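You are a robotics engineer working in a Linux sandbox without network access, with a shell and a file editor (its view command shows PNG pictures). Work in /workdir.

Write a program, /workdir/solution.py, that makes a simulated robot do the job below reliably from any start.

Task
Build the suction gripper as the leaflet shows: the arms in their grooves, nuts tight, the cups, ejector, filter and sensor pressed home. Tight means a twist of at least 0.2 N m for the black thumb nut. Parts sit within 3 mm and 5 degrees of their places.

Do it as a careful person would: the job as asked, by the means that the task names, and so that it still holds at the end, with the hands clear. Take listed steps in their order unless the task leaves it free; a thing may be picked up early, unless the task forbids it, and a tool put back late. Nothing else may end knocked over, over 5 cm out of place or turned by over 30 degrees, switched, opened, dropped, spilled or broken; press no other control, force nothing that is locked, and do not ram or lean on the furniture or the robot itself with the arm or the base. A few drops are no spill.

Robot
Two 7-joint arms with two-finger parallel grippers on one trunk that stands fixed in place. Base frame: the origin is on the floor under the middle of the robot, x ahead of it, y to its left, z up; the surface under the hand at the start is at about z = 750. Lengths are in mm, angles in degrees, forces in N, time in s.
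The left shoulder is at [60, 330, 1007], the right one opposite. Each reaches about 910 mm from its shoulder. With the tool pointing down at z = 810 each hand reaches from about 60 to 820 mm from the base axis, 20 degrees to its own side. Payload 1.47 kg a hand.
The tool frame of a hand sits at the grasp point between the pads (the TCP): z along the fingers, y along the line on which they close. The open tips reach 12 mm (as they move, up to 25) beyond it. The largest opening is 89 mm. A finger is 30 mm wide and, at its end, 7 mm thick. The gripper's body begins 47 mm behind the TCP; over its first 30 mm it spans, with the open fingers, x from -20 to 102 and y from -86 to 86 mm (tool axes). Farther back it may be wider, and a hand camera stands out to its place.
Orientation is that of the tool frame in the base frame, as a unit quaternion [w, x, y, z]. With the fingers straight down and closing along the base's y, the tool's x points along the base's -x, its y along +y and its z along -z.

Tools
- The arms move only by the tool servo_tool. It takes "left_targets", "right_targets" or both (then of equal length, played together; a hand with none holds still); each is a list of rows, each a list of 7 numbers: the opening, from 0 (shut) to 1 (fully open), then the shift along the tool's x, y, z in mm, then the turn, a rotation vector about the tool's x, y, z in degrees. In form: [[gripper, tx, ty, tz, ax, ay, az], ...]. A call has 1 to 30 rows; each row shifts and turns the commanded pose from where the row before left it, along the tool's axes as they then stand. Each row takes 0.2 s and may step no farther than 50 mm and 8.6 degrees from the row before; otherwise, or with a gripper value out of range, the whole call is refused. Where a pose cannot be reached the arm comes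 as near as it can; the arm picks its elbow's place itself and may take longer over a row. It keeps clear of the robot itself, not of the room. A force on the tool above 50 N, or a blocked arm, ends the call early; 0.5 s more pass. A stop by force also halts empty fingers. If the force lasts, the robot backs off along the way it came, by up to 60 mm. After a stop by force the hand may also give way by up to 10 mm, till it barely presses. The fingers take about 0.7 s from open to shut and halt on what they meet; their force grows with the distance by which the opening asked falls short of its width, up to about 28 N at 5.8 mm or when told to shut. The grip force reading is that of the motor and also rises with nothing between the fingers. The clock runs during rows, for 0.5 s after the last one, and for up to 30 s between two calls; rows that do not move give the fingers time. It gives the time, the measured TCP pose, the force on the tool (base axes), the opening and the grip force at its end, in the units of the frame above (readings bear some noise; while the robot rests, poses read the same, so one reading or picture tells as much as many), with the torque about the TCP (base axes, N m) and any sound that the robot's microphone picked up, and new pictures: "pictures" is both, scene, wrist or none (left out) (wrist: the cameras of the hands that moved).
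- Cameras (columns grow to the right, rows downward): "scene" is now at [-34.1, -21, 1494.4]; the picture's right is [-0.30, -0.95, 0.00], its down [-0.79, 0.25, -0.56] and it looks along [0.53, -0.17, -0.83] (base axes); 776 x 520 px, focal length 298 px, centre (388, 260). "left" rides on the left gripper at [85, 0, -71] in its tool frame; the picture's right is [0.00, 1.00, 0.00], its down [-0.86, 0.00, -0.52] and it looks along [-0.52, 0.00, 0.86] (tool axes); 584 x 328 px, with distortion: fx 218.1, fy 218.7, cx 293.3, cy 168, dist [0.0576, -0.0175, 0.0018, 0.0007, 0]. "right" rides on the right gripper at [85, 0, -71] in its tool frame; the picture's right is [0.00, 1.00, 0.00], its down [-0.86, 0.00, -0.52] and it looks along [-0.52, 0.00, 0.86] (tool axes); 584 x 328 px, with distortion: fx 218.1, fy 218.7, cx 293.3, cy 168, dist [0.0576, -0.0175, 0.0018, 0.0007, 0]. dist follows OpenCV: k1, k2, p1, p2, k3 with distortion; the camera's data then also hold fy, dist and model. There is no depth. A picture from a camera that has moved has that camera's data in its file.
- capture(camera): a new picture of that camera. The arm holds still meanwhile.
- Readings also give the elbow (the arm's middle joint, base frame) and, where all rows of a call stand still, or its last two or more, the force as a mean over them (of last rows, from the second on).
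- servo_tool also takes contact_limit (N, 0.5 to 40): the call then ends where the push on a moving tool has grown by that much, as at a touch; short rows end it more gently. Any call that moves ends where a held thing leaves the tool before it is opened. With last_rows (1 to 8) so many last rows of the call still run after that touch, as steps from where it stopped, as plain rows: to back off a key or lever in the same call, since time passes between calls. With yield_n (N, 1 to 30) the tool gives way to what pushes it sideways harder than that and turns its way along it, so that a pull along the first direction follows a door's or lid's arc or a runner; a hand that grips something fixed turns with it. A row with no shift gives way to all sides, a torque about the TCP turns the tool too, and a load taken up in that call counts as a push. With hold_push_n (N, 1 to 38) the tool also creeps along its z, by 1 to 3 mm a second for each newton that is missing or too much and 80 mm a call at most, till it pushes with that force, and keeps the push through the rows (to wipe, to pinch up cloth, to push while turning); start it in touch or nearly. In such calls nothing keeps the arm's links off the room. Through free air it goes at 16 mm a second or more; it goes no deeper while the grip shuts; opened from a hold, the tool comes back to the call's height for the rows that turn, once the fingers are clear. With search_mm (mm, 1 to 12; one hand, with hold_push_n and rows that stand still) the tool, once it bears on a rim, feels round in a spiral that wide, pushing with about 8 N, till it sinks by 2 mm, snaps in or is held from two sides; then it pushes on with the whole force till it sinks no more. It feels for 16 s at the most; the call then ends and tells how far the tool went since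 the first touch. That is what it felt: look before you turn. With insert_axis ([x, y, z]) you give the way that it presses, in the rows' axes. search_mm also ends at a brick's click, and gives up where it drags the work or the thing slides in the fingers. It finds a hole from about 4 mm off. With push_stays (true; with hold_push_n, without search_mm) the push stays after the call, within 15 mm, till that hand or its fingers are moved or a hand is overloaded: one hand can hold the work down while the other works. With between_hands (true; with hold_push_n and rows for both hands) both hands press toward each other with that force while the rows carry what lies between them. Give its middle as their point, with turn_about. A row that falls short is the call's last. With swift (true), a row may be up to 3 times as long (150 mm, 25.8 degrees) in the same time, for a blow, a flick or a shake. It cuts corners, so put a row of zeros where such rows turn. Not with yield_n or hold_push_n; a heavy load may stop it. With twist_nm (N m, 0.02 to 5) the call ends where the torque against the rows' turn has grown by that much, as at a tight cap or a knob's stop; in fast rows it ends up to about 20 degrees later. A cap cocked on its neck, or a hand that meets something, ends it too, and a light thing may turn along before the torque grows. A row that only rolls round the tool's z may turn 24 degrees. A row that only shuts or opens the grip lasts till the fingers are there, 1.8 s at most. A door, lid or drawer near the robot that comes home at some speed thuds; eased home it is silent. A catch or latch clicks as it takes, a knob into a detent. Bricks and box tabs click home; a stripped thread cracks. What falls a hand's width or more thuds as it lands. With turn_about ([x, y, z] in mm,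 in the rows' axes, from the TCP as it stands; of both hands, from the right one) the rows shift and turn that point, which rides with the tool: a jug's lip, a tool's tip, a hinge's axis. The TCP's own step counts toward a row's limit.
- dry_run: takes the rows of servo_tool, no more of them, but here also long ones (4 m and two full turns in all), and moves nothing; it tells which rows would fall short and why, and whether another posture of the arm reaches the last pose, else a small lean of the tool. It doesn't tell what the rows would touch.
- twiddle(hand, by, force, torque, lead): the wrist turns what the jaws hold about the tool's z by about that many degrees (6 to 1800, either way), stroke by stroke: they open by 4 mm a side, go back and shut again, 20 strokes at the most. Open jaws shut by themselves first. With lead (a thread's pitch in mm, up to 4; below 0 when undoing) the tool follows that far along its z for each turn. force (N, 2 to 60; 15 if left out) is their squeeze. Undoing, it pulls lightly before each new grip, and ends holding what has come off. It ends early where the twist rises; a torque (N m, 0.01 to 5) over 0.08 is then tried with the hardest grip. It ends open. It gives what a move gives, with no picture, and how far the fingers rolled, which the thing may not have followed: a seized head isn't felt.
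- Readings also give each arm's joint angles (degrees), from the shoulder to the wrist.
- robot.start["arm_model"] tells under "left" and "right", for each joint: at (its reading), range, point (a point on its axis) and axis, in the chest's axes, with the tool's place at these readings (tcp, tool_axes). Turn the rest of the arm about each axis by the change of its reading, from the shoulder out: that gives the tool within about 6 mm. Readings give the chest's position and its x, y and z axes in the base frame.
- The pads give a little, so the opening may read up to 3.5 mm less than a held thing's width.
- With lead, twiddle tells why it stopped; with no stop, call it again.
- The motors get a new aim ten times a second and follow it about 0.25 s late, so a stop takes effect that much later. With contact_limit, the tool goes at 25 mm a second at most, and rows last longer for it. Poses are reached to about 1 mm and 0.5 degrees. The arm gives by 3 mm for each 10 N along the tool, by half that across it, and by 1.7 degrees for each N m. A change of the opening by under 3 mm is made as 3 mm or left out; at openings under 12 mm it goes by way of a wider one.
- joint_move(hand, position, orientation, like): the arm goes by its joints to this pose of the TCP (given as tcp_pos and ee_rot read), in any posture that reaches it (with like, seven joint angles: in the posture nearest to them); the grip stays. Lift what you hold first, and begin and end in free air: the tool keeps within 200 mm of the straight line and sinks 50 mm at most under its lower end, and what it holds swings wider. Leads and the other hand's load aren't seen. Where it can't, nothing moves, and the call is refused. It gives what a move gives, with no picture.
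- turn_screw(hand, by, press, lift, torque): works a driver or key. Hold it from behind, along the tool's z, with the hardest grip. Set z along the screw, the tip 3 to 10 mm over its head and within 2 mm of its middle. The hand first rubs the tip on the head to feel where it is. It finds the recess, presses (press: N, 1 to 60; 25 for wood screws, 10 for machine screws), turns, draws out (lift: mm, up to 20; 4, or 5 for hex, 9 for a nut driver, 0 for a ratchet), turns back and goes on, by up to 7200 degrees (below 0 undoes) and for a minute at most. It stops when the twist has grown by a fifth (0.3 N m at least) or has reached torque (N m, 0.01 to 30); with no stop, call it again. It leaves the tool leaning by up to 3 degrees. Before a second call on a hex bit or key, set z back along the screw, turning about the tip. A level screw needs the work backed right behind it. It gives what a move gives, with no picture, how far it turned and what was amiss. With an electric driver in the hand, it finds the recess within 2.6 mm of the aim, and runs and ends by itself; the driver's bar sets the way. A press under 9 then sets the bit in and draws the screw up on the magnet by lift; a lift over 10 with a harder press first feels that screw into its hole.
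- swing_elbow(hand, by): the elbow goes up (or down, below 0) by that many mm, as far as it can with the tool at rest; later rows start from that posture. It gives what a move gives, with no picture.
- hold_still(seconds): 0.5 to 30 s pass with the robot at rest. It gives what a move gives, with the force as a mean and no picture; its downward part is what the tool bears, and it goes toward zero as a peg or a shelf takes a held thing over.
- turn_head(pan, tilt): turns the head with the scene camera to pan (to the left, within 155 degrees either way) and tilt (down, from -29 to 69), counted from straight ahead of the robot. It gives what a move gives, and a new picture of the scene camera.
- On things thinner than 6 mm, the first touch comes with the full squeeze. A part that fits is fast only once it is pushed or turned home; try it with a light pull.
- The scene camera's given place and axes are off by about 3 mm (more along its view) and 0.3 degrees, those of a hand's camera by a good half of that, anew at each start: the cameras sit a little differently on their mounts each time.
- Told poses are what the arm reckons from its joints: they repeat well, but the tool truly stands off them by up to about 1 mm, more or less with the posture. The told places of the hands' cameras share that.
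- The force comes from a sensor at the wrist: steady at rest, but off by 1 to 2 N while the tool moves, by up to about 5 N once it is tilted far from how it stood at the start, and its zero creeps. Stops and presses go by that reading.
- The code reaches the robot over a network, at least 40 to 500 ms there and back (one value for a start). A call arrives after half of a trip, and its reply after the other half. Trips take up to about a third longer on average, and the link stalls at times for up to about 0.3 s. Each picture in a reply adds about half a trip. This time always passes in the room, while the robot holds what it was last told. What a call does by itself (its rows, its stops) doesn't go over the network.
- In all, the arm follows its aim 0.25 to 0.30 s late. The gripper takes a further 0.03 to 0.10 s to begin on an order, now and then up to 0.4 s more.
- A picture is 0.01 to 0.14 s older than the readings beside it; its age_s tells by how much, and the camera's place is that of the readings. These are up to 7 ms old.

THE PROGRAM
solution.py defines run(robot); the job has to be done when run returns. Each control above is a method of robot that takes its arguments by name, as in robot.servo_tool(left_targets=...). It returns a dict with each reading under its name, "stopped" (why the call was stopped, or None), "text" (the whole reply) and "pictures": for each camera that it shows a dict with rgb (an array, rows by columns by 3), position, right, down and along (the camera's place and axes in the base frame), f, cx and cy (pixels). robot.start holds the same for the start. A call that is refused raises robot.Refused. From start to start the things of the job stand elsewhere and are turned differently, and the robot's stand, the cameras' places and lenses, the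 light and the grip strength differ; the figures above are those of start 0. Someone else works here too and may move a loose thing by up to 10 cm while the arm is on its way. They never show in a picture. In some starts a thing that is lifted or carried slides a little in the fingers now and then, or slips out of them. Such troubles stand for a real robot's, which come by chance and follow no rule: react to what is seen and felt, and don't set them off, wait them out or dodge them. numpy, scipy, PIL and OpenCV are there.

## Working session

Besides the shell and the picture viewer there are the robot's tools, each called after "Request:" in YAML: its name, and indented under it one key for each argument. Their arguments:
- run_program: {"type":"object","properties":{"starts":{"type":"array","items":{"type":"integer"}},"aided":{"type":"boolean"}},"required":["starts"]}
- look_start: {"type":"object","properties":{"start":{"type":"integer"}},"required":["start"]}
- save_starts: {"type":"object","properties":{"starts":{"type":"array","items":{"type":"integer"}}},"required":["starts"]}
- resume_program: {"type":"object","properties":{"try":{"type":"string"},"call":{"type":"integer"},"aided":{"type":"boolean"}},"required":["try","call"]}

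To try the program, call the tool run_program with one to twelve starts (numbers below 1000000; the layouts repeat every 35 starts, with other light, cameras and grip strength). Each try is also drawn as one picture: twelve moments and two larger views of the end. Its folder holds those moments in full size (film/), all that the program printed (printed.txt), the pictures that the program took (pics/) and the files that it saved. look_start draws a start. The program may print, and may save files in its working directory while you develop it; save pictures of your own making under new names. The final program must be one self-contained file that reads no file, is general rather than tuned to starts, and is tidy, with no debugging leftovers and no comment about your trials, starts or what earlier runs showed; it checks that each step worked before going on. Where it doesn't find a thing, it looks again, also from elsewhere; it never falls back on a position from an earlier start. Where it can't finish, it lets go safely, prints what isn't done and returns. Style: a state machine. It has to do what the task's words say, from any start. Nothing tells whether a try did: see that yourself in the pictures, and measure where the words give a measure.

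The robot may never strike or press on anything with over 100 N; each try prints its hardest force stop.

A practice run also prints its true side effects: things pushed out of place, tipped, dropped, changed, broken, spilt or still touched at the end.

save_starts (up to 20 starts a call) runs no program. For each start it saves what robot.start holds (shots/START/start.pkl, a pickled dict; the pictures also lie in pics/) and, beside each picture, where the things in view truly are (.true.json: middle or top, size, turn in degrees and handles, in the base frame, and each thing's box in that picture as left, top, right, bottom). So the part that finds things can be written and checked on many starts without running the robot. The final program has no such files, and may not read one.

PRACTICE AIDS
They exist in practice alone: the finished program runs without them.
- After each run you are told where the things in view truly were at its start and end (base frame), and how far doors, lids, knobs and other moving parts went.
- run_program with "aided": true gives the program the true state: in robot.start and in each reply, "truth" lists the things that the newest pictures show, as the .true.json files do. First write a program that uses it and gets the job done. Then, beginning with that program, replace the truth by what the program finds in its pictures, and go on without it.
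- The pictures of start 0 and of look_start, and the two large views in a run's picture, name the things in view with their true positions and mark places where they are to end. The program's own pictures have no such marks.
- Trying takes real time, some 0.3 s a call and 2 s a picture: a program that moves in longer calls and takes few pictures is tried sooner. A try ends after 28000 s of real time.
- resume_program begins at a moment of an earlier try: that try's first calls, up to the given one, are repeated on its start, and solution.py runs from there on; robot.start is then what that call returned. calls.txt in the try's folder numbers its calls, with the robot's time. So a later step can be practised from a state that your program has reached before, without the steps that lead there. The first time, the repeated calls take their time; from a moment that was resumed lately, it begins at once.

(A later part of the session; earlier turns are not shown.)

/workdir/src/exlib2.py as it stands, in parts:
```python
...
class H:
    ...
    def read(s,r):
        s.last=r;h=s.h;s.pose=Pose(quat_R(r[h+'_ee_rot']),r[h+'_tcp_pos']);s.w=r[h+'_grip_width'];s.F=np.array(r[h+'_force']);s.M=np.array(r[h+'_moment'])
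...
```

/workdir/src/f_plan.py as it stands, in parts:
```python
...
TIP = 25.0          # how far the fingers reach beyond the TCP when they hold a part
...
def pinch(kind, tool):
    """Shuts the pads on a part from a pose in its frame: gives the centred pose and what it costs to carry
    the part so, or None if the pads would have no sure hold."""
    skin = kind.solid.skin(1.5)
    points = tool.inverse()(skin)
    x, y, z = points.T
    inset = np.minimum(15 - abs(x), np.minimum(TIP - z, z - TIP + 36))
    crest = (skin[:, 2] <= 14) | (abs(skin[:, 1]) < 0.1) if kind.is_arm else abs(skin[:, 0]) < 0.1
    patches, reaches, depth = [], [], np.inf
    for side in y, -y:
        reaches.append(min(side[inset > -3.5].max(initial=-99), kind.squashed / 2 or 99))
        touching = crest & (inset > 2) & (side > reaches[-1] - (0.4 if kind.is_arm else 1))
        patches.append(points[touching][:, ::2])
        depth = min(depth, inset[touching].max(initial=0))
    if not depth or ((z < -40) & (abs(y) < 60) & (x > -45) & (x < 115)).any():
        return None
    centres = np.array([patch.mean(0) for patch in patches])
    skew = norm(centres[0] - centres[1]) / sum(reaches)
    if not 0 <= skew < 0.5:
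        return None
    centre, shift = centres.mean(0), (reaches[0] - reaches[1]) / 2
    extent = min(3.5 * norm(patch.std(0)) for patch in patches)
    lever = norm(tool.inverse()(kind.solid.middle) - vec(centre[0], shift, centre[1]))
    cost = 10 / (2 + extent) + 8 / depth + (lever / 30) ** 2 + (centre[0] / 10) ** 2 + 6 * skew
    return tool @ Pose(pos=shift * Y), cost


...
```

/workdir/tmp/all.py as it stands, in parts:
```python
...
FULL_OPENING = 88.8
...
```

```bash
cd /workdir; cut -c1-230 runs/012_start22/log.txt | head -150
```

```text
SURVEY  t=0 real=0 cpu=0 call=0
  #1 joint r  T3.7 p [ 299.7 -560.1 1079.5] F [0.  0.1 0. ] w 88.8 
  #2 joint l  T5.5 p [482.8 166.3 989.6] F [0.3 0.  0.1] w 88.8 
  #3 look 0
  #4 joint l  T2.2 p [339.3 -12.9 937.8] F [0.1 0.2 0.2] w 88.8 
  #5 look 1
  #6 joint l  T2.1 p [533.3 184.1 934.7] F [-0.1  0.2  0.7] w 88.8 
  #7 look 2
  #8 joint l  T2.7 p [700.8 112.2 956.3] F [-0.2 -0.3  0. ] w 88.8 
  #9 look 3
  #10 joint l  T1.9 p [ 672.3 -110.8  964. ] F [0.6 0.3 0.3] w 88.8 
  #11 look 4
  #12 joint l  T2.3 p [ 623.9  -75.9 1092. ] F [-0.1 -0.2 -0.4] w 88.8 
  #13 joint l  T3.2 p [ 300.2  559.4 1080.4] F [0.5 0.4 0. ] w 88.8 
  #14 joint r  T2.8 p [ 482.3 -166.   989.9] F [-0.4  0.6  0.2] w 88.8 
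  #15 look 5
  #16 joint r  T5.8 p [ 383.  -361.8  950.8] F [-0.4 -0.8  0.3] w 88.8 
  #17 look 6
  #18 joint r  T2.9 p [ 530.2 -532.9  932.2] F [-0.4  0.   0.1] w 88.8 
  #19 look 7
  #20 joint r  T2.2 p [ 700.5 -452.8  955.8] F [-0.1 -0.3  0.2] w 88.8 
  #21 look 8
  #22 joint r  T1.9 p [ 671.3 -220.   964.3] F [-0.1  0.1 -0.4] w 88.8 
  #23 look 9
      detect missing [] (10.7s)
CHOOSE  t=39 real=66 cpu=16 call=23
      pick blue cup [ 760.1 -233.6  774.4] -> None stages 2: right c12.7 lean 14 alpha 15 roll 0 open 52 at [ 756.3 -233.4  792.9] (0.6s)
APPROACH  t=39 real=70 cpu=20 call=23
  #24 joint r  T18.9 p [ 756.4 -233.4  847.6] F [-0.4 -0.1  0.2] w 88.8 
  #25 servo r n1 d[0. 0. 0.] T1.2 p [ 756.5 -233.4  847.8] F [-0.1  0.  -0.3] w 51.9 
  #26 look 10
      refresh blue cup True est [ 760.5 -233.9  774.4] tilt 0.0 yaw 0.0 | true err [0.5 0.1 0.4] tilt 0 yaw -10.0 (0.3s)
      pick blue cup [ 760.5 -233.9  774.4] -> None stages 2: right c12.2 lean 15 alpha 15 roll 0 open 52 at [ 756.4 -234.1  792.8] (0.2s)
GRASP  t=59 real=85 cpu=21 call=26
  #27 servo r n1 d[ 0.  -1.1 -0.1] T1.8 p [ 756.4 -234.4  848. ] F [0.1 0.  0.1] w 51.9 
  #28 servo r n9 d[  0.   0. -45.] T2.5 p [ 756.8 -234.2  803.1] F [ 0.1 -0.1  0.1] w 51.9 
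  #29 servo r n7 d[  0.   0. -10.] T2.0 p [ 756.4 -234.4  792.5] F [-0.2 -0.2 -0.1] w 51.9 
  #30 servo r n1 d[0. 0. 0.] T1.3 p [ 756.3 -234.3  793.2] F [-0.5 -0.2  0.7] w 20.1 
  #31 servo r n5 d[-0. -0. 15.] T1.6 p [ 756.2 -234.4  807.8] F [ 0.   0.1 -0.1] w 20.1 
  #32 servo r n8 d[-0. -0. 40.] T2.2 p [ 756.  -234.3  848. ] F [ 0.   0.1 -0.6] w 20.1 
CARRY  t=71 real=99 cpu=21 call=32
  #33 look 11
      trace blue cup q2.7 est [ 760.8 -233.8  829.8] tilt 1.0 yaw 122.7 | true err [ 0.8 -0.8  0.8] tilt 2 yaw -10.0 (0.1s)
      place None tilt 0 right c10.1 lean 14 alpha 14 roll -1 open 52 at [ 402.1 -303.7  785.2] (0.0s)
  #34 joint r  T1.7 p [ 696.4 -242.7 1048. ] F [ 0.4 -0.4 -0.1] w 20.1 
  #35 joint r  T3.6 p [ 402.1 -303.6  812.6] F [ 0.2 -0.7 -0.2] w 20.1 
SET_DOWN  t=76 real=108 cpu=21 call=35
  #36 look 12
      trace blue cup q2.9 est [ 399.6 -299.3  794.4] tilt 0.7 yaw -122.1 | true err [-0.4  0.7  0.4] tilt 1 yaw 107.0 (0.0s)
  #37 servo r n5 d[  0.6  -0.5 -22. ] T1.9 p [ 402.2 -304.   790.4] F [-0.1 -0.8 -0.1] w 20.1 
      line_up off 1.13 (0.0s)
  #38 servo r n5 d[-0.   0.  -6.5] T2.0 p [ 402.7 -304.2  784.9] F [-0.2 -1.   0.4] w 20.1 stopped in row 5 (right hand): TOUCH
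  #39 servo r n1 d[0. 0. 0.] T1.3 p [ 402.7 -304.2  784.9] F [-0.2 -1.   0.2] w 52.5 
  #40 servo r n6 d[ 0.3  0.2 15. ] T1.8 p [ 402.3 -304.   799.3] F [-0.1 -0.9 -0.1] w 52.5 
  #41 servo r n9 d[ 0.8  0.4 40. ] T2.4 p [ 403.4 -303.7  839.6] F [ 0.  -0.6 -0.1] w 52.5 
CHOOSE  t=85 real=120 cpu=21 call=41
      pick long arm [655.1 150.1 789.1] -> left arm stages 1: left c12.5 lean 15 alpha 15 roll -0 open 42 at [648.6 150.1 803.2] (0.3s)
APPROACH  t=85 real=122 cpu=23 call=41
  #42 joint r  T4.9 p [ 299.9 -560.4 1080. ] F [-0.2 -0.3 -0.2] w 52.5 
  #43 joint l  T2.9 p [648.8 151.6 858.6] F [0.2 0.  0. ] w 88.8 
  #44 servo l n1 d[0. 0. 0.] T2.0 p [648.4 150.2 858.5] F [-0.2  0.3 -0.2] w 42.0 
  #45 look 13
      refresh long arm True est [654.9 149.9 789.1] tilt 0.0 yaw 0.2 | true err [-0.1 -0.1  1.1] tilt 0 yaw -90.0 (0.6s)
      pick long arm [654.9 149.9 789.1] -> left arm stages 1: left c9.5 lean 15 alpha 15 roll 0 open 42 at [648.4 149.9 803.2] (0.2s)
GRASP  t=95 real=132 cpu=24 call=45
  #46 servo l n1 d[-0.2 -0.  -0. ] T1.9 p [648.2 149.4 858.6] F [ 0.2  0.5 -0.1] w 42.0 
  #47 servo l n9 d[  0.  -0. -45.] T2.4 p [648.1 149.9 813.1] F [-0.4  0.1  0.2] w 42.0 
  #48 servo l n7 d[  0.  -0. -10.] T2.1 p [648.  150.2 803.7] F [-0.3  0.4  0.1] w 42.0 
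  #49 servo l n1 d[0. 0. 0.] T1.0 p [647.9 150.2 803.5] F [ 0.2  0.4 -0.1] w 20.1 
  #50 servo l n5 d[-0. -0. 15.] T1.7 p [648.2 149.9 818.6] F [-0.5 -0.1 -1.5] w 20.1 
  #51 servo l n8 d[-0. -0. 40.] T2.2 p [648.  149.8 857.6] F [-0.3  0.5 -1.5] w 20.1 
CARRY  t=106 real=145 cpu=24 call=51
  #52 look 14
      trace long arm q1.8 est [654.9 149.9 842.7] tilt 0.6 yaw -179.8 | true err [-0.1 -0.1 -0.3] tilt 0 yaw -90.0 (0.1s)
      place left arm tilt 0 left c3.7 lean 15 alpha 15 roll 0 open 42 at [632.9 -57.8 863.5] (0.0s)
  #53 joint l  T1.8 p [583.2 -24.7 977.7] F [-0.3  0.4 -1.7] w 20.1 
  #54 joint l  T1.2 p [633.2 -58.5 917.4] F [-0.2  0.3 -1. ] w 20.1 
MOUNT  t=110 real=150 cpu=24 call=54
  #55 look 15
      follow_body True [ 639.9 -169.5  758.4] yaw 0.09 (0.0s)
      trace long arm q1.6 est [639.9 -58.2 902.1] tilt 0.2 yaw -179.9 | true err [-0.1 -0.2  0.1] tilt 0 yaw -90.0 (0.1s)
  #56 servo l n4 d[  0.    0.6 -15.1] T1.8 p [633.1 -56.6 902. ] F [ 0.   0.2 -1.5] w 20.1 
      line_up off 0.69 (0.0s)
  #57 look 16
      follow_body True [ 639.9 -169.4  758.3] yaw 0.14 (0.0s)
      trace long arm q1.8 est [640.5 -56.7 887.2] tilt 0.8 yaw -179.8 | true err [0.5 0.3 0.2] tilt 0 yaw -90.0 (0.1s)
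  #58 servo l n2 d[-1.1 -1.  -8.4] T1.4 p [631.7 -57.6 893.7] F [-0.3  0.  -1.7] w 20.1 
      line_up off 1.09 (0.0s)
  #59 look 17
      follow_body True [ 640.1 -169.6  758.3] yaw 0.15 (0.0s)
      trace long arm q1.8 est [639.2 -57.5 879.4] tilt 0.5 yaw -179.8 | true err [0.2 0.5 0.4] tilt 1 yaw -90.0 (0.1s)
  #60 servo l n1 d[ 0.8 -0.1 -0.4] T1.2 p [632.7 -58.4 893.8] F [-0.2  0.2 -1.5] w 20.1 
      line_up off 0.73 (0.0s)
  #61 servo l n22 d[  0.   -0.  -31.9] T5.0 p [632.3 -58.  862.4] F [-0.1  0.  -0.9] w 20.1 
  #62 servo l n1 d[0. 0. 0.] T1.1 p [632.2 -58.  861.7] F [ 0.1 -0.2  0. ] w 42.3 
  #63 servo l n6 d[-0.  0. 15.] T1.8 p [632.3 -58.5 876.5] F [ 0.2  0.4 -0.2] w 42.3 
  #64 servo l n8 d[-0.  0. 40.] T2.3 p [632.2 -58.2 917.1] F [0.  0.3 0.1] w 42.3 
VERIFY  t=124 real=170 cpu=25 call=64
  #65 look 18
      follow_body True [ 640.  -170.   757.9] yaw 0.20 (0.0s)
      trace long arm q1.8 est [639.7 -58.1 847.2] tilt 0.6 yaw 0.2 | true err [-0.3 -0.1  0.2] tilt 0 yaw -90.0 (0.1s)
      misfit left arm [-0.1  0.1 -0.3] 0.5 (0.0s)
PRINT The left arm is in place.
CHOOSE  t=124 real=171 cpu=25 call=65
      pick long arm [655.4  26.8 789.2] -> right arm stages 1: right c17.1 lean 1 alpha 0 roll 1 open 27 at [655.4  27.  801.2] (0.3s)
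APPROACH  t=124 real=171 cpu=25 call=65
  #66 joint l  T3.3 p [ 299.3  559.8 1079.4] F [-0.1  0.6 -0.2] w 42.3 
  #67 joint r  T3.5 p [656.2  25.9 916.6] F [-0.2 -0.1 -0.1] w 52.5 
  #68 joint r  T1.8 p [655.7  27.8 856.8] F [ 0.1 -0.4  0.1] w 52.5 
  #69 servo r n1 d[0. 0. 0.] T1.1 p [655.7  27.8 856.9] F [ 0.1 -0.4  0.1] w 27.6 
  #70 look 19
      refresh long arm True est [655.5  26.5 789.3] tilt 0.0 yaw 0.0 | true err [0.5 0.5 1.3] tilt 0 yaw -90.0 (0.7s)
      pick long arm [655.5  26.5 789.3] -> right arm stages 1: right c15.3 lean 0 alpha 0 roll 0 open 27 at [655.5  26.5 801.3] (0.1s)
GRASP  t=134 real=183 cpu=26 call=70
  #71 servo r n1 d[ 0.2 -1.1  0.2] T2.1 p [655.4  26.6 856.7] F [ 0.  -0.5 -0.6] w 27.6 
  #72 servo r n9 d[ -0.   0. -45.] T2.4 p [655.7  26.4 811.8] F [ 0.1 -0.4  0.1] w 27.6 
  #73 servo r n7 d[  0.   0. -10.] T2.1 p [655.7  26.7 802. ] F [ 0.3 -0.3  0.3] w 27.6 
  #74 servo r n1 d[0. 0. 0.] T1.8 p [655.6  26.6 802.1] F [-0.4 -0.8 -0.2] w 20.1 
  #75 servo r n5 d[-0. -0. 15.] T1.6 p [655.5  26.4 816.4] F [ 0.2 -0.3 -1.9] w 20.1 
  #76 servo r n8 d[-0. -0. 40.] T2.5 p [655.6  26.5 856.5] F [-0.2 -0.4 -1.7] w 20.1 
CARRY  t=146 real=197 cpu=26 call=76
  #77 look 20
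      trace long arm q1.9 est [655.3  27.2 843.6] tilt 0.9 yaw 180.0 | true err [0.3 0.2 0.6] tilt 0 yaw -90.0 (0.1s)
      place right arm tilt 0 right c1.7 lean 1 alpha 1 roll 0 open 42 at [ 640.5 -282.2  860.8] (0.0s)
  #78 joint r  T1.7 p [604.5  -4.4 985.8] F [-0.6 -0.2 -2. ] w 20.1 
  #79 joint r  T1.4 p [ 640.6 -282.   914.2] F [ 0.1  0.1 -1.4] w 20.1 
MOUNT  t=149 real=202 cpu=26 call=79
  #80 look 21
      follow_body True [ 640.1 -169.9  759.1] yaw 0.30 (0.0s)
      trace long arm q1.0 est [ 640.4 -282.1  900.8] tilt 0.3 yaw -179.6 | true err [ 0.4 -0.1 -0.2] tilt 1 yaw -90.0 (0.1s)
  #81 servo r n3 d[  0.3   0.2 -13.3] T1.7 p [ 640.9 -282.5  901.6] F [ 0.1 -0.3 -1.6] w 20.1 
      line_up off 0.36 (0.0s)
  #82 look 22
      follow_body True [ 640.2 -169.3  758.8] yaw 0.25 (0.0s)
      trace long arm q1.8 est [ 640.9 -282.   888.1] tilt 0.1 yaw 179.9 | true err [-0.1 -0.   0.1] tilt 1 yaw -90.0 (0.1s)
  #83 servo r n2 d[-0.1  0.6 -8.9] T1.4 p [ 640.8 -281.4  892.5] F [ 0.1 -0.1 -1.4] w 20.1 
      line_up off 0.73 (0.0s)
  #84 look 23
      follow_body True [ 640.3 -169.7  758.7] yaw 0.21 (0.0s)
      trace long arm q1.7 est [ 640.7 -281.1  878.2] tilt 0.2 yaw -179.6 | true err [-0.3 -0.1 -0.8] tilt 1 yaw -90.0 (0.1s)
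  #85 servo r n1 d[-0.  -0.6  0.9] T1.2 p [ 640.5 -282.7  893. ] F [-0.2 -0.1 -1.6] w 20.1 
      line_up off 0.76 (0.0s)
  #86 servo r n22 d[ -0.    0.  -32.6] T3.9 p [ 640.7 -282.1  874.9] F [-0.2 -0.4  0. ] w 20.1 stopped in row 16 (right hand): TOUCH
  #87 servo r n1 d[0. 0. 0.] T1.2 p [ 640.7 -282.   874.9] F [-0.1 -0.4  0. ] w 42.3 
  #88 servo r n6 d[-0.   0.2 15. ] T1.9 p [ 640.7 -282.   890.2] F [ 0.  -0.5 -0.2] w 42.3 
  #89 servo r n9 d[-0.   0.5 40. ] T2.4 p [ 641.1 -282.   929.9] F [ 0.  -0.3 -0.1] w 42.3 
VERIFY  t=163 real=223 cpu=27 call=89
  #90 look 24
      follow_body True [ 640.4 -169.6  759. ] yaw 0.22 (0.1s)
      trace long arm q1.6 est [ 640.2 -281.9  847.1] tilt 0.4 yaw 0.3 | true err [0.2 0.1 0.1] tilt 0 yaw -90.0 (0.1s)
```

```bash
cd /workdir; cut -c1-200 runs/012_start22/log.txt | tail -n +200 | grep -v "servo . n[0-9]* d.* w [0-9.]* $" ; grep -n "not in the fingers" runs/012_start26/log.txt | head -3; tail -n 1 runs/012_start26/log.txt
```

```text
CHOOSE  t=197 real=269 cpu=31 call=113
      pick thumb nut [528.2  47.4 767.7] -> left nut stages 1: right c4.1 lean 0 alpha 0 roll 0 open 49 at [528.2  47.4 790.2] (0.6s)
APPROACH  t=197 real=270 cpu=31 call=113
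  #114 joint r  T3.5 p [528.7  45.8 975.4] F [ 0.2 -0.1  0. ] w 42.3 
  #115 joint r  T2.0 p [528.   47.5 845.7] F [ 0.2  0.  -0.2] w 42.3 
  #117 look 31
      refresh thumb nut True est [528.5  47.7 767.8] tilt 0.0 yaw 0.0 | true err [0.5 0.7 0.8] tilt 0 yaw -179.0 (0.2s)
      pick thumb nut [528.5  47.7 767.8] -> left nut stages 1: right c2.7 lean 0 alpha 0 roll 0 open 49 at [528.5  47.7 790.2] (0.3s)
GRASP  t=203 real=278 cpu=32 call=117
CARRY  t=215 real=291 cpu=32 call=123
  #124 look 32
      trace thumb nut q1.2 est [527.9  47.9 823.5] tilt 1.4 yaw -15.9 | true err [ 0.9 -0.1  1.5] tilt 4 yaw -178.0 (0.0s)
      place left nut tilt 0 right c0.5 lean 2 alpha 1 roll 1 open 49 at [639.7 -58.2 871.6] (0.0s)
  #125 joint r  T1.7 p [638.9 -58.  970.9] F [ 0.   0.4 -0.2] w 27.6 
  #126 joint r  T1.0 p [640.  -57.9 912.1] F [ 0.  -0.5  0. ] w 27.6 
MOUNT  t=218 real=296 cpu=32 call=126
  #127 look 33
      follow_body True [ 640.2 -170.1  757.9] yaw 0.19 (0.1s)
      trace thumb nut q1.2 est [639.7 -57.4 889.8] tilt 1.0 yaw -89.8 | true err [ 0.7 -0.4  0.8] tilt 4 yaw -174.0 (0.0s)
      line_up off 1.11 (0.0s)
  #129 look 34
      follow_body True [ 640.4 -170.3  757.6] yaw 0.21 (0.0s)
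      trace thumb nut q1.1 est [639.9 -58.6 872.8] tilt 0.8 yaw -65.8 | true err [ 0.9 -0.6  0.8] tilt 3 yaw -174.0 (0.0s)
      line_up off 0.49 (0.0s)
  #131 look 35
      follow_body True [ 640.4 -170.5  757.8] yaw 0.22 (0.1s)
      trace thumb nut q1.3 est [639.6 -58.6 865.2] tilt 0.7 yaw -66.4 | true err [ 0.6 -0.6  1.2] tilt 2 yaw -174.0 (0.0s)
      line_up off 0.66 (0.0s)
  #133 servo r n9 d[ -0.    0.  -13.4] T2.4 p [640.4 -57.8 876.9] F [0.2 0.  0.2] w 27.3 stopped in row 9 (right hand): TOUCH
VERIFY  t=230 real=315 cpu=33 call=136
  #137 look 36
      follow_body True [ 640.6 -170.2  757.7] yaw 0.25 (0.1s)
      trace thumb nut q2.4 est [640.6 -58.  855.4] tilt 2.2 yaw 32.0 | true err [0.6 0.  1.4] tilt 0 yaw -173.0 (0.0s)
      misfit left nut [0.3 0.1 7.2] 2.2 (0.0s)
CHOOSE  t=230 real=316 cpu=33 call=137
FASTEN  t=230 real=316 cpu=33 call=137
  #138 joint r  T1.6 p [640.2 -58.2 930.6] F [ 0.1 -0.3 -0.3] w 49.2 
  #139 look 37
      follow_body True [ 640.3 -170.   757.8] yaw 0.18 (0.1s)
  #140 joint r  T1.3 p [639.9 -58.  930.5] F [ 0.1 -0.2 -0.2] w 49.2 
  #141 look 38
      follow_body True [ 640.3 -170.1  757.8] yaw 0.18 (0.1s)
VERIFY  t=242 real=330 cpu=34 call=146
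  #147 look 39
      follow_body True [ 640.2 -170.   757.8] yaw 0.19 (0.1s)
      trace thumb nut q2.8 est [640.5 -57.6 855.8] tilt 2.2 yaw 16.5 | true err [0.5 0.4 1.8] tilt 0 yaw -173.0 (0.0s)
      misfit left nut [0.3 0.3 7.5] 2.2 (0.0s)
CHOOSE  t=242 real=332 cpu=34 call=147
FINISH  t=242 real=332 cpu=34 call=147
  #148 joint r  T3.4 p [ 300.8 -560.2 1079.9] F [ 0.1 -0.3 -0.4] w 49.2 
PRINT Not done: right nut, middle nut, far cup of the left arm, near cup of the left arm, far cup of the right arm, near cup of the right arm, far cup of the middle arm, near cup of the middle arm, ej
END t=246 real=335 cpu=34
115:PRINT the long arm is not in the fingers.
144:PRINT the long arm is not in the fingers.
174:PRINT the long arm is not in the fingers.
END t=540 real=682 cpu=72
```

```bash
cd /workdir; cut -c1-250 runs/012_start26/log.txt | sed -n 60,180p
```

```text
  #43 joint l  T2.4 p [655.6 251.7 852.9] F [-0.1 -0.2 -0.4] w 88.9 
  #44 servo l n1 d[0. 0. 0.] T1.4 p [655.3 251.6 853.9] F [-0.2  0.1 -0.1] w 41.6 
  #45 look 13
      refresh long arm True est [655.3 250.8 789.6] tilt 0.4 yaw 0.1 | true err [0.3 0.8 1.6] tilt 0 yaw -90.0 (0.7s)
      pick long arm [655.3 250.8 789.6] -> left arm stages 1: left c5.8 lean 0 alpha 0 roll -0 open 42 at [655.3 250.7 798.6] (0.2s)
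GRASP  t=104 real=141 cpu=25 call=45
  #46 servo l n1 d[-0.1 -1.6 -0.1] T2.4 p [654.9 250.6 853.7] F [-0.2 -0.1 -0.4] w 41.6 
  #47 servo l n9 d[ -0.    0.3 -45. ] T2.6 p [655.2 250.1 809. ] F [ 0.   0.1 -0.1] w 41.6 
  #48 servo l n7 d[ -0.    0.1 -10. ] T2.2 p [655.3 250.8 798.2] F [ 0.   0.  -0.3] w 41.6 
  #49 servo l n1 d[0. 0. 0.] T1.5 p [655.3 250.7 798.6] F [-1.1 -0.2  0.2] w 19.9 
  #50 servo l n6 d[ 0.  -0.1 15. ] T2.0 p [655.3 251.1 814.2] F [-0.1 -0.2 -1.9] w 19.9 
  #51 servo l n9 d[ 0.  -0.2 40. ] T2.6 p [655.7 250.8 853.2] F [-0.1  0.1 -1.8] w 19.9 
CARRY  t=117 real=155 cpu=25 call=51
  #52 look 14
      trace long arm q2.0 est [654.9 251.  843. ] tilt 1.3 yaw -179.8 | true err [-0.1  0.   0. ] tilt 0 yaw -90.0 (0.1s)
      place left arm tilt 0 left c1.0 lean 1 alpha 1 roll 0 open 42 at [641.2  42.3 858.8] (0.0s)
  #53 joint l  T2.9 p [641.1  44.4 912.5] F [-0.1 -0.1 -1.8] w 19.9 
MOUNT  t=120 real=160 cpu=26 call=53
  #54 look 15
      follow_body True [640.8 -69.2 757.8] yaw 0.19 (0.0s)
      trace long arm q2.0 est [641.3  44.7 902.7] tilt 0.6 yaw -179.9 | true err [ 0.3  0.7 -0.3] tilt 1 yaw -90.0 (0.1s)
  #55 servo l n4 d[ -0.8  -2.2 -16.3] T3.1 p [640.7  40.7 896.7] F [ 0.   0.2 -1.7] w 19.9 
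      line_up off 2.45 (0.0s)
  #56 look 16
      follow_body True [640.7 -69.3 757.8] yaw 0.16 (0.0s)
      trace long arm q1.9 est [640.5  40.4 886.5] tilt 0.1 yaw -179.9 | true err [0.5 0.4 0.5] tilt 1 yaw -90.0 (0.1s)
  #57 servo l n2 d[-0.   2.1 -8. ] T1.9 p [639.8  42.3 888.5] F [-0.2 -0.1 -1.6] w 19.9 
      line_up off 2.30 (0.0s)
  #58 look 17
      follow_body True [641.  -69.2 757.7] yaw 0.21 (0.0s)
      trace long arm q1.9 est [639.9  42.6 878.5] tilt 0.4 yaw -179.4 | true err [ 0.9  0.6 -0.5] tilt 0 yaw -90.0 (0.1s)
  #59 servo l n1 d[ 0.5 -0.1  0. ] T1.6 p [641.   41.9 888.1] F [-0.2  0.1 -1.4] w 19.9 
      line_up off 0.72 (0.0s)
  #60 servo l n21 d[  0.    0.  -31.1] T4.0 p [641.3  41.8 871.5] F [-0.2  0.2 -0.3] w 19.9 stopped in row 16 (left hand): TOUCH
  #61 servo l n1 d[0. 0. 0.] T1.2 p [641.2  41.8 871.5] F [ 0.1  0.1 -0.2] w 42.3 
  #62 servo l n6 d[ 0.  0. 15.] T2.0 p [641.   42.2 886.9] F [ 0.1 -0.2 -0.6] w 42.3 
  #63 servo l n8 d[ 0.  0. 40.] T2.5 p [640.9  42.2 926.8] F [-0.2  0.2 -0.2] w 42.3 
VERIFY  t=136 real=183 cpu=26 call=63
  #64 look 18
      follow_body True [640.8 -69.  758. ] yaw 0.11 (0.0s)
      trace long arm q1.7 est [640.6  42.9 846.9] tilt 0.7 yaw 0.1 | true err [ 0.6  0.9 -0.1] tilt 0 yaw -90.0 (0.1s)
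      misfit left arm [-0.2  0.1 -0.6] 0.6 (0.0s)
PRINT The left arm is in place.
CHOOSE  t=136 real=185 cpu=27 call=64
      pick long arm [655.5 126.6 789. ] -> right arm stages 2: left c23.5 lean 0 alpha 0 roll 0 open 42 at [687.1 126.8 813.5] (2.1s)
APPROACH  t=136 real=187 cpu=29 call=64
  #65 joint l  T5.8 p [686.6 126.7 868.6] F [-0.4  0.1 -0.6] w 42.3 
  #66 look 19
      refresh long arm True est [655.3 126.6 789.1] tilt 0.0 yaw 0.1 | true err [0.3 0.6 1.1] tilt 0 yaw -90.0 (0.7s)
      pick long arm [655.3 126.6 789.1] -> right arm stages 2: left c21.0 lean 0 alpha 0 roll 0 open 42 at [686.9 126.7 813.6] (0.2s)
GRASP  t=142 real=193 cpu=30 call=66
  #67 servo l n1 d[-0.2 -0.1  0.1] T2.4 p [686.8 126.7 868.8] F [-0.2 -0.2 -0.3] w 42.3 
  #68 servo l n9 d[  0.   0. -45.] T2.6 p [686.6 126.7 823.9] F [-0.1  0.  -0.1] w 42.3 
  #69 servo l n7 d[  0.  -0. -10.] T2.3 p [686.8 126.3 814. ] F [-0.1  0.1 -0.1] w 42.3 
  #70 servo l n1 d[0. 0. 0.] T1.4 p [686.8 126.3 814.3] F [-0.2  0.2 -0.2] w 0.0 
PRINT the long arm is not in the fingers.
RECOVER  t=151 real=200 cpu=30 call=70
  #71 servo l n1 d[0. 0. 0.] T1.4 p [686.8 126.3 814.2] F [-0.2  0.2 -0.1] w 42.0 
  #72 servo l n6 d[-0.  0. 15.] T2.1 p [686.6 126.3 828.7] F [-0.2  0.1 -0.4] w 42.3 
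  #73 servo l n9 d[-0.  0. 40.] T2.6 p [687.3 126.4 868.8] F [-0.1 -0.1 -0.2] w 42.3 
SEARCH  t=157 real=206 cpu=30 call=73
  #74 joint l  T3.3 p [649.9 199.  917.6] F [-0.2  0.1 -0.1] w 42.0 
  #75 servo l n1 d[0. 0. 0.] T1.5 p [649.9 199.  917.5] F [-0.3  0.  -0.2] w 88.9 
  #76 look 20
  #77 joint l  T2.2 p [ 650.   198.7 1047.7] F [ 0.1 -0.1  0. ] w 88.9 
  #78 joint l  T4.0 p [613.1  84.5 916.3] F [-0.1  0.  -0.6] w 88.9 
  #79 look 21
      follow_body True [640.9 -69.  758.4] yaw 0.05 (0.1s)
      detect missing [] (0.8s)
      detect missing [] (0.0s)
      detect missing [] (0.0s)
CHOOSE  t=168 real=219 cpu=31 call=79
      pick long arm [655.6 126.7 789.1] -> right arm stages 2: left c24.6 lean 0 alpha 0 roll 0 open 42 at [624.1 126.6 813.6] (2.2s)
APPROACH  t=168 real=221 cpu=33 call=79
  #80 joint l  T7.6 p [624.2 126.7 868.4] F [ 0.   0.  -0.3] w 88.9 
  #81 servo l n1 d[0. 0. 0.] T1.5 p [624.2 126.7 868.6] F [ 0.1  0.  -0.3] w 42.3 
  #82 look 22
      refresh long arm True est [655.3 126.8 789.3] tilt 0.3 yaw 0.1 | true err [0.3 0.8 1.3] tilt 0 yaw -90.0 (0.6s)
      pick long arm [655.3 126.8 789.3] -> right arm stages 2: left c22.1 lean 0 alpha 0 roll 0 open 42 at [623.9 126.7 814. ] (0.2s)
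GRASP  t=177 real=230 cpu=34 call=82
  #83 servo l n1 d[0.1 0.1 0.4] T2.3 p [624.2 126.8 868.6] F [ 0.1  0.2 -0.5] w 42.3 
  #84 servo l n10 d[ -0.2  -0.  -45. ] T2.8 p [623.9 126.5 824.2] F [ 0.   0.1 -0.5] w 42.3 
  #85 servo l n7 d[ -0.  -0. -10.] T2.3 p [623.8 126.4 814.2] F [-0.1  0.  -0.3] w 42.3 
  #86 servo l n1 d[0. 0. 0.] T1.4 p [623.8 126.8 814.3] F [ 0.1  0.1 -0.4] w 0.0 
PRINT the long arm is not in the fingers.
RECOVER  t=186 real=237 cpu=34 call=86
  #87 servo l n1 d[0. 0. 0.] T1.4 p [623.8 126.7 814.3] F [ 0.1  0.2 -0.3] w 42.0 
  #88 servo l n5 d[ 0.1  0.  15. ] T1.9 p [624.1 126.8 829.4] F [-0.2  0.  -0.3] w 42.0 
  #89 servo l n8 d[ 0.3  0.  40. ] T2.4 p [624.1 126.8 869.2] F [-0.2  0.4 -0.6] w 42.0 
SEARCH  t=192 real=243 cpu=34 call=89
  #90 joint l  T2.8 p [588.7 200.8 917.8] F [-0.4 -0.2 -0.4] w 42.0 
  #91 servo l n1 d[0. 0. 0.] T1.6 p [588.8 200.5 917.8] F [-0.2 -0.2 -0.2] w 88.9 
  #92 look 23
  #93 joint l  T4.5 p [547.7  77.3 972.6] F [-0.1 -0.1 -0.7] w 88.9 
  #94 joint l  T1.2 p [547.2  77.2 911.7] F [-0.1 -0.2 -0.5] w 88.9 
  #95 look 24
      follow_body True [640.6 -69.  758.5] yaw -0.01 (0.1s)
      detect missing [] (0.8s)
      detect missing [] (0.0s)
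      detect missing [] (0.0s)
CHOOSE  t=202 real=256 cpu=36 call=95
      pick long arm [655.3 126.9 789.2] -> right arm stages 2: left c24.9 lean 0 alpha 0 roll 0 open 42 at [686.8 127.1 813.7] (2.1s)
APPROACH  t=202 real=259 cpu=38 call=95
  #96 joint l  T5.0 p [547.3  77.1 971.6] F [ 0.   0.1 -0.2] w 88.9 
  #97 joint l  T2.3 p [687.2 127.9 868.5] F [ 0.  -0.1 -0.4] w 88.9 
  #98 servo l n1 d[0. 0. 0.] T1.5 p [686.4 127.1 869.2] F [-0.1  0.2 -0.4] w 41.6 
  #99 look 25
      refresh long arm True est [655.1 127.2 789.1] tilt 0.0 yaw 0.0 | true err [0.1 1.2 1.1] tilt 0 yaw -90.0 (0.7s)
      pick long arm [655.1 127.2 789.1] -> right arm stages 2: left c22.4 lean 0 alpha 0 roll 0 open 42 at [686.6 127.2 813.6] (0.2s)
GRASP  t=210 real=268 cpu=39 call=99
  #100 servo l n1 d[-0.2  0.1 -0.2] T2.4 p [686.5 127.1 869.1] F [-0.2  0.1 -0.5] w 41.6 
  #101 servo l n9 d[  0.   0. -45.] T2.6 p [686.7 127.4 823.4] F [ 0.1  0.1 -0.2] w 41.6 
  #102 servo l n7 d[ -0.   0. -10.] T2.3 p [686.5 127.1 813.6] F [-0.2 -0.1 -0.4] w 41.6 
  #103 servo l n1 d[0. 0. 0.] T1.4 p [686.6 127.  813.9] F [ 0.   0.1 -0.4] w 0.0 
PRINT the long arm is not in the fingers.
RECOVER  t=219 real=277 cpu=39 call=103
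  #104 servo l n1 d[0. 0. 0.] T1.5 p [686.6 127.  813.8] F [ 0.2  0.1 -0.5] w 42.3 
  #105 servo l n6 d[-0. -0. 15.] T2.0 p [686.7 127.1 828.8] F [ 0.1 -0.1 -0.5] w 42.3 
  #106 servo l n8 d[-0.1 -0.  40. ] T2.5 p [686.5 127.  869.4] F [ 0.2  0.1 -0.7] w 42.3 
SEARCH  t=225 real=281 cpu=39 call=106
  #107 joint l  T3.9 p [ 649.3  201.1 1047.8] F [-0.2 -0.3 -0.3] w 42.3 
```

```bash
cd /workdir; python - <<'E'
import re
p='src/f_plan.py';s=open(p).read()
s=s.replace("""    inset = np.minimum(15 - abs(x), np.minimum(TIP - z, z - TIP + 36))
""","""    inset = np.min([15 - abs(x), TIP - z, z - TIP + 36, FULL_OPENING / 2 - abs(y)], 0)
""")
s=s.replace("""    if not depth or ((z < -40)""","""    if not depth or sum(reaches) > 2 * kind.solid.high[1] + 8 or ((z < -40)""")
open(p,'w').write(s)
E
cat tmp/plan.py; cat tmp/off.py
```

```text
# offline planning on the 35 layouts with truth
exec(open('tmp/off.py').read())
def world_of(s,rng):
    W=World();W.board=W.body=Pose(pos=(*BODIES[s],758));W.leaflet=W.board.shifted(vec(185,0,-8))@LEAFLET_LEAN;W.lay_out()
    for t in TRUTH0[s]:
        if t['name'] not in KIND_OF: continue
        k=KIND_OF[t['name']];c=t['centre']
        if k.is_arm: g=(*c,t['yaw']+90,0,t['tilt']*rng.choice((-1,1))) if t['tilt']>16 else (*c,t['yaw']+90,0,0)
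        else: g=(*c,t['yaw']+90*rng.integers(4),t['tilt'],0)
        p=tumbled(k,np.array(g,float));gap=W.floor.gaps(p(k.solid.skin(2))).min()
        W.parts.append(Part(k,p.shifted(max(0,-gap)*Z)))
    return W
def say(h,kind):
    g=h.grip;return '%s lean%2.0f a%3.0f op%2.0f c%4.1f'%(h.side[0],angle(h.tool.axis,-Z),angle(g.axis,-Z),h.opening,h.cost)
if __name__=='__main__':
  t0=time.time()
  for k in KINDS: print(k.name,len(carrying_grips(k).tools),end='; ')
  print([len(p) for p in gripper_points(40)],time.time()-t0)
  for s in eval(sys.argv[1]):
    rng=np.random.default_rng(s+int(sys.argv[2]) if len(sys.argv)>2 else s);W=world_of(s,rng);print('layout',s,BODIES[s])
    for slot in W.slots:
        if not W.loose(slot.kind): continue
        t0=time.time();out=['%-28s'%slot.name];worst=0
        for hop in range(6):
            for part,goal in errands(W,slot):
                R=Route(W,part,goal,None);h=R.pick()
                if h: break
                out.append('(none %s)'%part.middle.round())
            if not h: out.append('NO PICK');worst=99;W.put(W.loose(slot.kind)[0],W.seat(slot),slot);break
            worst=max(worst,h.cost+(0 if goal else 50))
            r=R.place(h.side,h.grip)
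            if not r: out.append('NO PLACE');worst=99;W.put(W.loose(slot.kind)[0],W.seat(slot),slot);break
            stop,p=r;out.append(('' if goal else 'ASIDE '+part.kind.name)+' %s t%d '%(part.middle.round().astype(int),angle(part.pose.axis,Z))+say(h,part.kind)+' -> %s %2.0f'%('slot' if stop.slot is slot else 'sock' if stop.slot else 'rest%d'%angle(stop.pose.axis,Z),angle(p.tool.axis,-Z)))
            W.put(part,stop.rest,stop.slot)
            if stop.slot is slot: break
        part=slot.part;room=Room(W,[part])
        if slot.kind is NUT or slot.kind in FITTINGS:
            h=best_hold((turning_grips() if slot.kind is NUT else pressing_grips(slot.kind)).holds(room,part.pose,1))
            out.append('F '+('%s%.0f'%(h.side[0],angle(h.tool.axis,-Z)) if h else 'NONE'));worst=max(worst,(h.cost*2 if h else 99))
        if worst>float(os.environ.get('MINC',0)): print('  ',' |'.join(out),'%.0fs'%(time.time()-t0),flush=True)
# offline helpers: exec(open('tmp/off.py').read())
import sys,pickle,glob,time,os
sys.path.insert(0,'/workdir/tmp');import build
exec(compile(build.source(build.ALL),'/workdir/tmp/all.py','exec'));open('/workdir/tmp/all.py','w').write(build.source(build.ALL))
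np.set_printoptions(precision=2,suppress=True,linewidth=180)
BODIES=pickle.load(open('/workdir/tmp/bodies.pkl','rb'));TRUTH0=pickle.load(open('/workdir/tmp/truth0.pkl','rb'))
NAMES='OTHER TABLE BOARD SILVER STEEL BRASS BLACK PLATE BLOCK BLUE ORANGE RED GREEN WHITE YELLOW FINGER PAPER CLOTH HOLE GREY'.split()
KIND_OF={'long silver arm':LONG_ARM,'short black arm':SHORT_ARM,'black thumb nut':NUT,'blue bellows cup':BLUE_CUP,'orange flat cup':ORANGE_CUP,'red ejector':EJECTOR,'white filter':FILTER,'green vacuum sensor':SENSOR}
class FakeHand:
    def __init__(s,side): s.side=side;s.camera=CAMERA_MOUNT;s.width=88.8;s.tint=np.zeros(3)
def load_shots(f):
    H={h:FakeHand(h) for h in SHOULDER};out=[]
    for s in pickle.load(open(f,'rb')):
        h=H[s['side']];h.width=s['width'];v=View(h,s['picture']);v.tag=s['tag'];v.truth=s['truth'];out.append(v)
    return int(f.split('start')[1].split('/')[0].split('_')[0]),H,out
def tile(ims,cols):
    H=max(i.shape[0] for i in ims);W=max(i.shape[1] for i in ims)
    ims=[cv2.copyMakeBorder(i,0,H-i.shape[0],0,W-i.shape[1],cv2.BORDER_CONSTANT) for i in ims]
    while len(ims)%cols: ims.append(np.zeros_like(ims[0]))
    return np.vstack([np.hstack(ims[i:i+cols]) for i in range(0,len(ims),cols)])
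def overlay(v,things,zoom=1,around=None,col=(0,0,255)):
    im=cv2.resize(np.ascontiguousarray(v.rgb[...,::-1]),None,fx=zoom,fy=zoom,interpolation=cv2.INTER_CUBIC);P=Patch(v,things)
    for s,p in things:
        pts,_=s.edges(p.inverse()(v.camera.pos));uv,d=v.project(p(pts));ok=v.frames(uv)&(d>5)
        ok&=cv2.dilate(np.minimum(P.depth,1e4),np.ones((2,2)))[np.clip(uv[:,1].round().astype(int),0,327),np.clip(uv[:,0].round().astype(int),0,583)]>d-2
        for a in uv[ok]: cv2.circle(im,tuple(np.round(((a+.5)*zoom-.5)*4).astype(int)),2,col,-1,cv2.LINE_AA,2)
    if around is not None:
        uv,_=v.project(around);lo=np.clip(uv.min(0),0,v.size-2).astype(int)*zoom;hi=np.clip(uv.max(0),2,v.size).astype(int)*zoom;im=im[lo[1]:hi[1],lo[0]:hi[0]]
    return im
def load_world(f,which='gt'):
    s,H,V=load_shots(f);d=pickle.load(open(f.replace('shots',which),'rb'));W=World()
    W.board,W.body,W.leaflet=Pose(*d['board']),Pose(*d['body']),Pose(*d['leaflet'])
    for h in H: H[h].camera=Pose(*d['cams'][h])
    W.parts=[Part(KINDS[k],Pose(r,p)) for k,r,p in d['parts']]
    W.lay_out()
    for v in V: v.balance(W.things())
    return s,H,V,W
```

```bash
cd /workdir; sed -i 's/    for slot in W.slots:/    for slot in W.slots[:int(os.environ.get("UPTO",15))]:/' tmp/plan.py; (UPTO=3 MINC=0 timeout 500 python tmp/plan.py '[26,22,3,19,6,34,0,32]' > tmp/p1.txt &  UPTO=3 MINC=0 timeout 500 python tmp/plan.py '[2,4,10,11,13,27,28,33]' > tmp/p2.txt; wait); cat tmp/p1.txt tmp/p2.txt | sed -e 's/|ASIDE \(blue\|ejec\|sens\|filt\|oran\|thumb\)[^|]*/|A/g' | cut -c1-260
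```

```text
blue cup 1394; orange cup 1135; ejector 1424; sensor 1374; long arm 654; short arm 631; thumb nut 1253; filter 1501; [494, 696, 20] 3.0287671089172363
layout 26 [640. -70.]
   left arm                     | [655 250 788] t0 l lean 0 a  0 op42 c 2.7 -> slot  0 7s
   right arm                    | [655 126 788] t0 r lean15 a 15 op27 c20.7 -> slot 15 1s
   middle arm                   | [655 188 788] t0 l lean15 a 15 op42 c 6.3 -> slot 15 1s
layout 22 [ 640. -170.]
   left arm                     |A| [655 150 788] t0 l lean15 a 15 op42 c 6.5 -> slot 15 12s
   right arm                    | [655  26 788] t0 r lean 0 a  0 op27 c14.7 -> slot  0 1s
   middle arm                   | [655  88 788] t0 r lean15 a 15 op42 c 6.3 -> slot 15 1s
layout 3 [640. -20.]
   left arm                     |A|A| [655 300 788] t0 l lean 0 a  0 op42 c 2.6 -> slot  0 7s
   right arm                    | [563 191 788] t0 l lean15 a 15 op42 c 6.5 -> slot 15 0s
   middle arm                   | [561 260 788] t0 l lean 0 a  0 op42 c 2.7 -> slot  0 0s
layout 19 [640.  30.]
   left arm                     |A| [632 395 788] t0 l lean 0 a  0 op31 c 5.2 -> slot  0 10s
   right arm                    | [655 226 788] t0 l lean15 a 15 op27 c14.2 -> slot 15 1s
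   middle arm                   | [674 320 780] t0 l lean15 a 15 op42 c 6.2 -> slot 15 1s
layout 6 [ 690. -170.]
   left arm                     |A|A|A| [728 154 788] t0 l lean15 a 15 op42 c 6.4 -> slot 15 8s
   right arm                    | [705  26 788] t0 r lean15 a 15 op27 c20.5 -> slot 15 1s
   middle arm                   | [705  88 788] t0 r lean15 a 15 op42 c10.9 -> slot 15 1s
layout 34 [ 640. -120.]
   left arm                     | [625 202 788] t0 l lean 0 a  0 op42 c 2.7 -> slot  0 4s
   right arm                    | [546  77 780] t0 r lean 0 a  0 op42 c 2.9 -> slot  0 1s
   middle arm                   |(none [721.  94. 776.]) |(none [721.  94. 776.]) |NO PICK 4s
layout 0 [ 640. -170.]
   left arm                     |A|A| [655 150 788] t0 l lean15 a 15 op42 c 6.5 -> slot 15 5s
   right arm                    | [707 -22 768] t90 l lean60 a 30 op27 c36.1 -> rest0 30 | [320 200 772] t0 r lean 0 a  0 op42 c 2.7 -> slot  0 4s
   middle arm                   | [766  86 780] t0 l lean15 a 15 op42 c14.4 -> slot 15 1s
layout 32 [ 640. -120.]
   left arm                     | [729  48 780] t0 l lean15 a 15 op27 c22.1 -> slot 15 3s
   right arm                    | [671 238 788] t0 l lean30 a 30 op42 c19.2 -> slot 30 2s
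   middle arm                   | [674  88 776] t90 l lean45 a 45 op42 c22.8 -> rest11 33 | [340   0 772] t0 r lean 0 a  0 op42 c 2.9 -> slot  0 3s
blue cup 1394; orange cup 1135; ejector 1424; sensor 1374; long arm 654; short arm 631; thumb nut 1253; filter 1501; [494, 696, 20] 2.99739933013916
layout 2 [ 640. -170.]
   left arm                     | [630   8 788] t0 l lean 0 a  0 op42 c12.7 -> slot  0 1s
   right arm                    | [620 176 786] t26 r lean27 a  0 op31 c19.1 -> slot  0 6s
   middle arm                   | [655  88 788] t0 r lean15 a 15 op42 c 6.3 -> slot 15 1s
layout 4 [ 640. -120.]
   left arm                     |A|A| [655 200 788] t0 l lean 0 a  0 op31 c 5.3 -> slot  0 9s
   right arm                    | [547  57 783] t25 r lean30 a 15 op42 c19.0 -> slot 15 0s
   middle arm                   | [642 151 788] t0 r lean15 a 15 op42 c 6.2 -> slot 15 1s
layout 10 [640. -70.]
   left arm                     |A| [723 297 780] t0 l lean15 a 15 op31 c 8.8 -> slot 15 11s
   right arm                    | [ 789 -120  772] t0 r lean15 a 15 op42 c22.2 -> rest0 15 | [340  70 772] t0 r lean 0 a  0 op42 c 2.8 -> slot  0 4s
   middle arm                   | [693 224 790] t32 l lean35 a 15 op31 c14.2 -> slot 15 1s
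layout 11 [ 640. -120.]
   left arm                     |A| [635 273 773] t48 l lean18 a 30 op27 c30.4 -> rest0 30 | [320 170 772] t0 r lean 0 a  0 op42 c 2.9 -> slot  0 11s
   right arm                    | [767   3 780] t0 l lean30 a 30 op42 c19.7 -> slot 30 1s
   middle arm                   | [620 136 788] t0 r lean15 a 15 op42 c 6.3 -> slot 15 1s
layout 13 [640. -70.]
   left arm                     |A| [655 250 788] t0 l lean 0 a  0 op42 c 2.7 -> slot  0 8s
   right arm                    |ASIDE short arm [662 150 787] t54 l lean39 a 15 op42 c12.3 -> rest0 15 | [655 126 788] t0 r lean15 a 15 op27 c20.7 -> slot 15 3s
   middle arm                   | [ 320 -170  772] t0 r lean 0 a  0 op42 c 6.1 -> slot  0 1s
layout 27 [ 640. -120.]
   left arm                     |A|A|ASIDE short arm [671 178 788] t49 r lean34 a 15 op42 c12.1 -> rest0 15 | [655 200 788] t0 l lean 0 a  0 op42 c 2.8 -> slot  0 11s
   right arm                    | [655  76 788] t0 r lean15 a 15 op27 c20.6 -> slot 15 1s
   middle arm                   | [320  30 772] t0 r lean 0 a  0 op42 c 3.0 -> slot  0 1s
layout 28 [640. -20.]
   left arm                     |A| [630 342 783] t27 l lean13 a 15 op42 c26.4 -> rest0 15 | [320 220 772] t0 r lean15 a 15 op42 c 6.6 -> slot 15 13s
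   right arm                    | [762 152 780] t0 l lean15 a 15 op42 c22.0 -> slot 15 2s
   middle arm                   | [598 285 788] t0 l lean 0 a  0 op42 c 2.7 -> slot  0 0s
layout 33 [640. -70.]
   left arm                     |A| [663 269 788] t0 l lean 0 a  0 op42 c 2.7 -> slot  0 7s
   right arm                    | [645  72 768] t90 l lean45 a 45 op42 c29.9 -> rest0 45 | [340 -50 772] t0 r lean 0 a  0 op42 c 2.9 -> slot  0 2s
   middle arm                   | [655 188 788] t0 l lean15 a 15 op42 c 6.3 -> slot 15 0s
```

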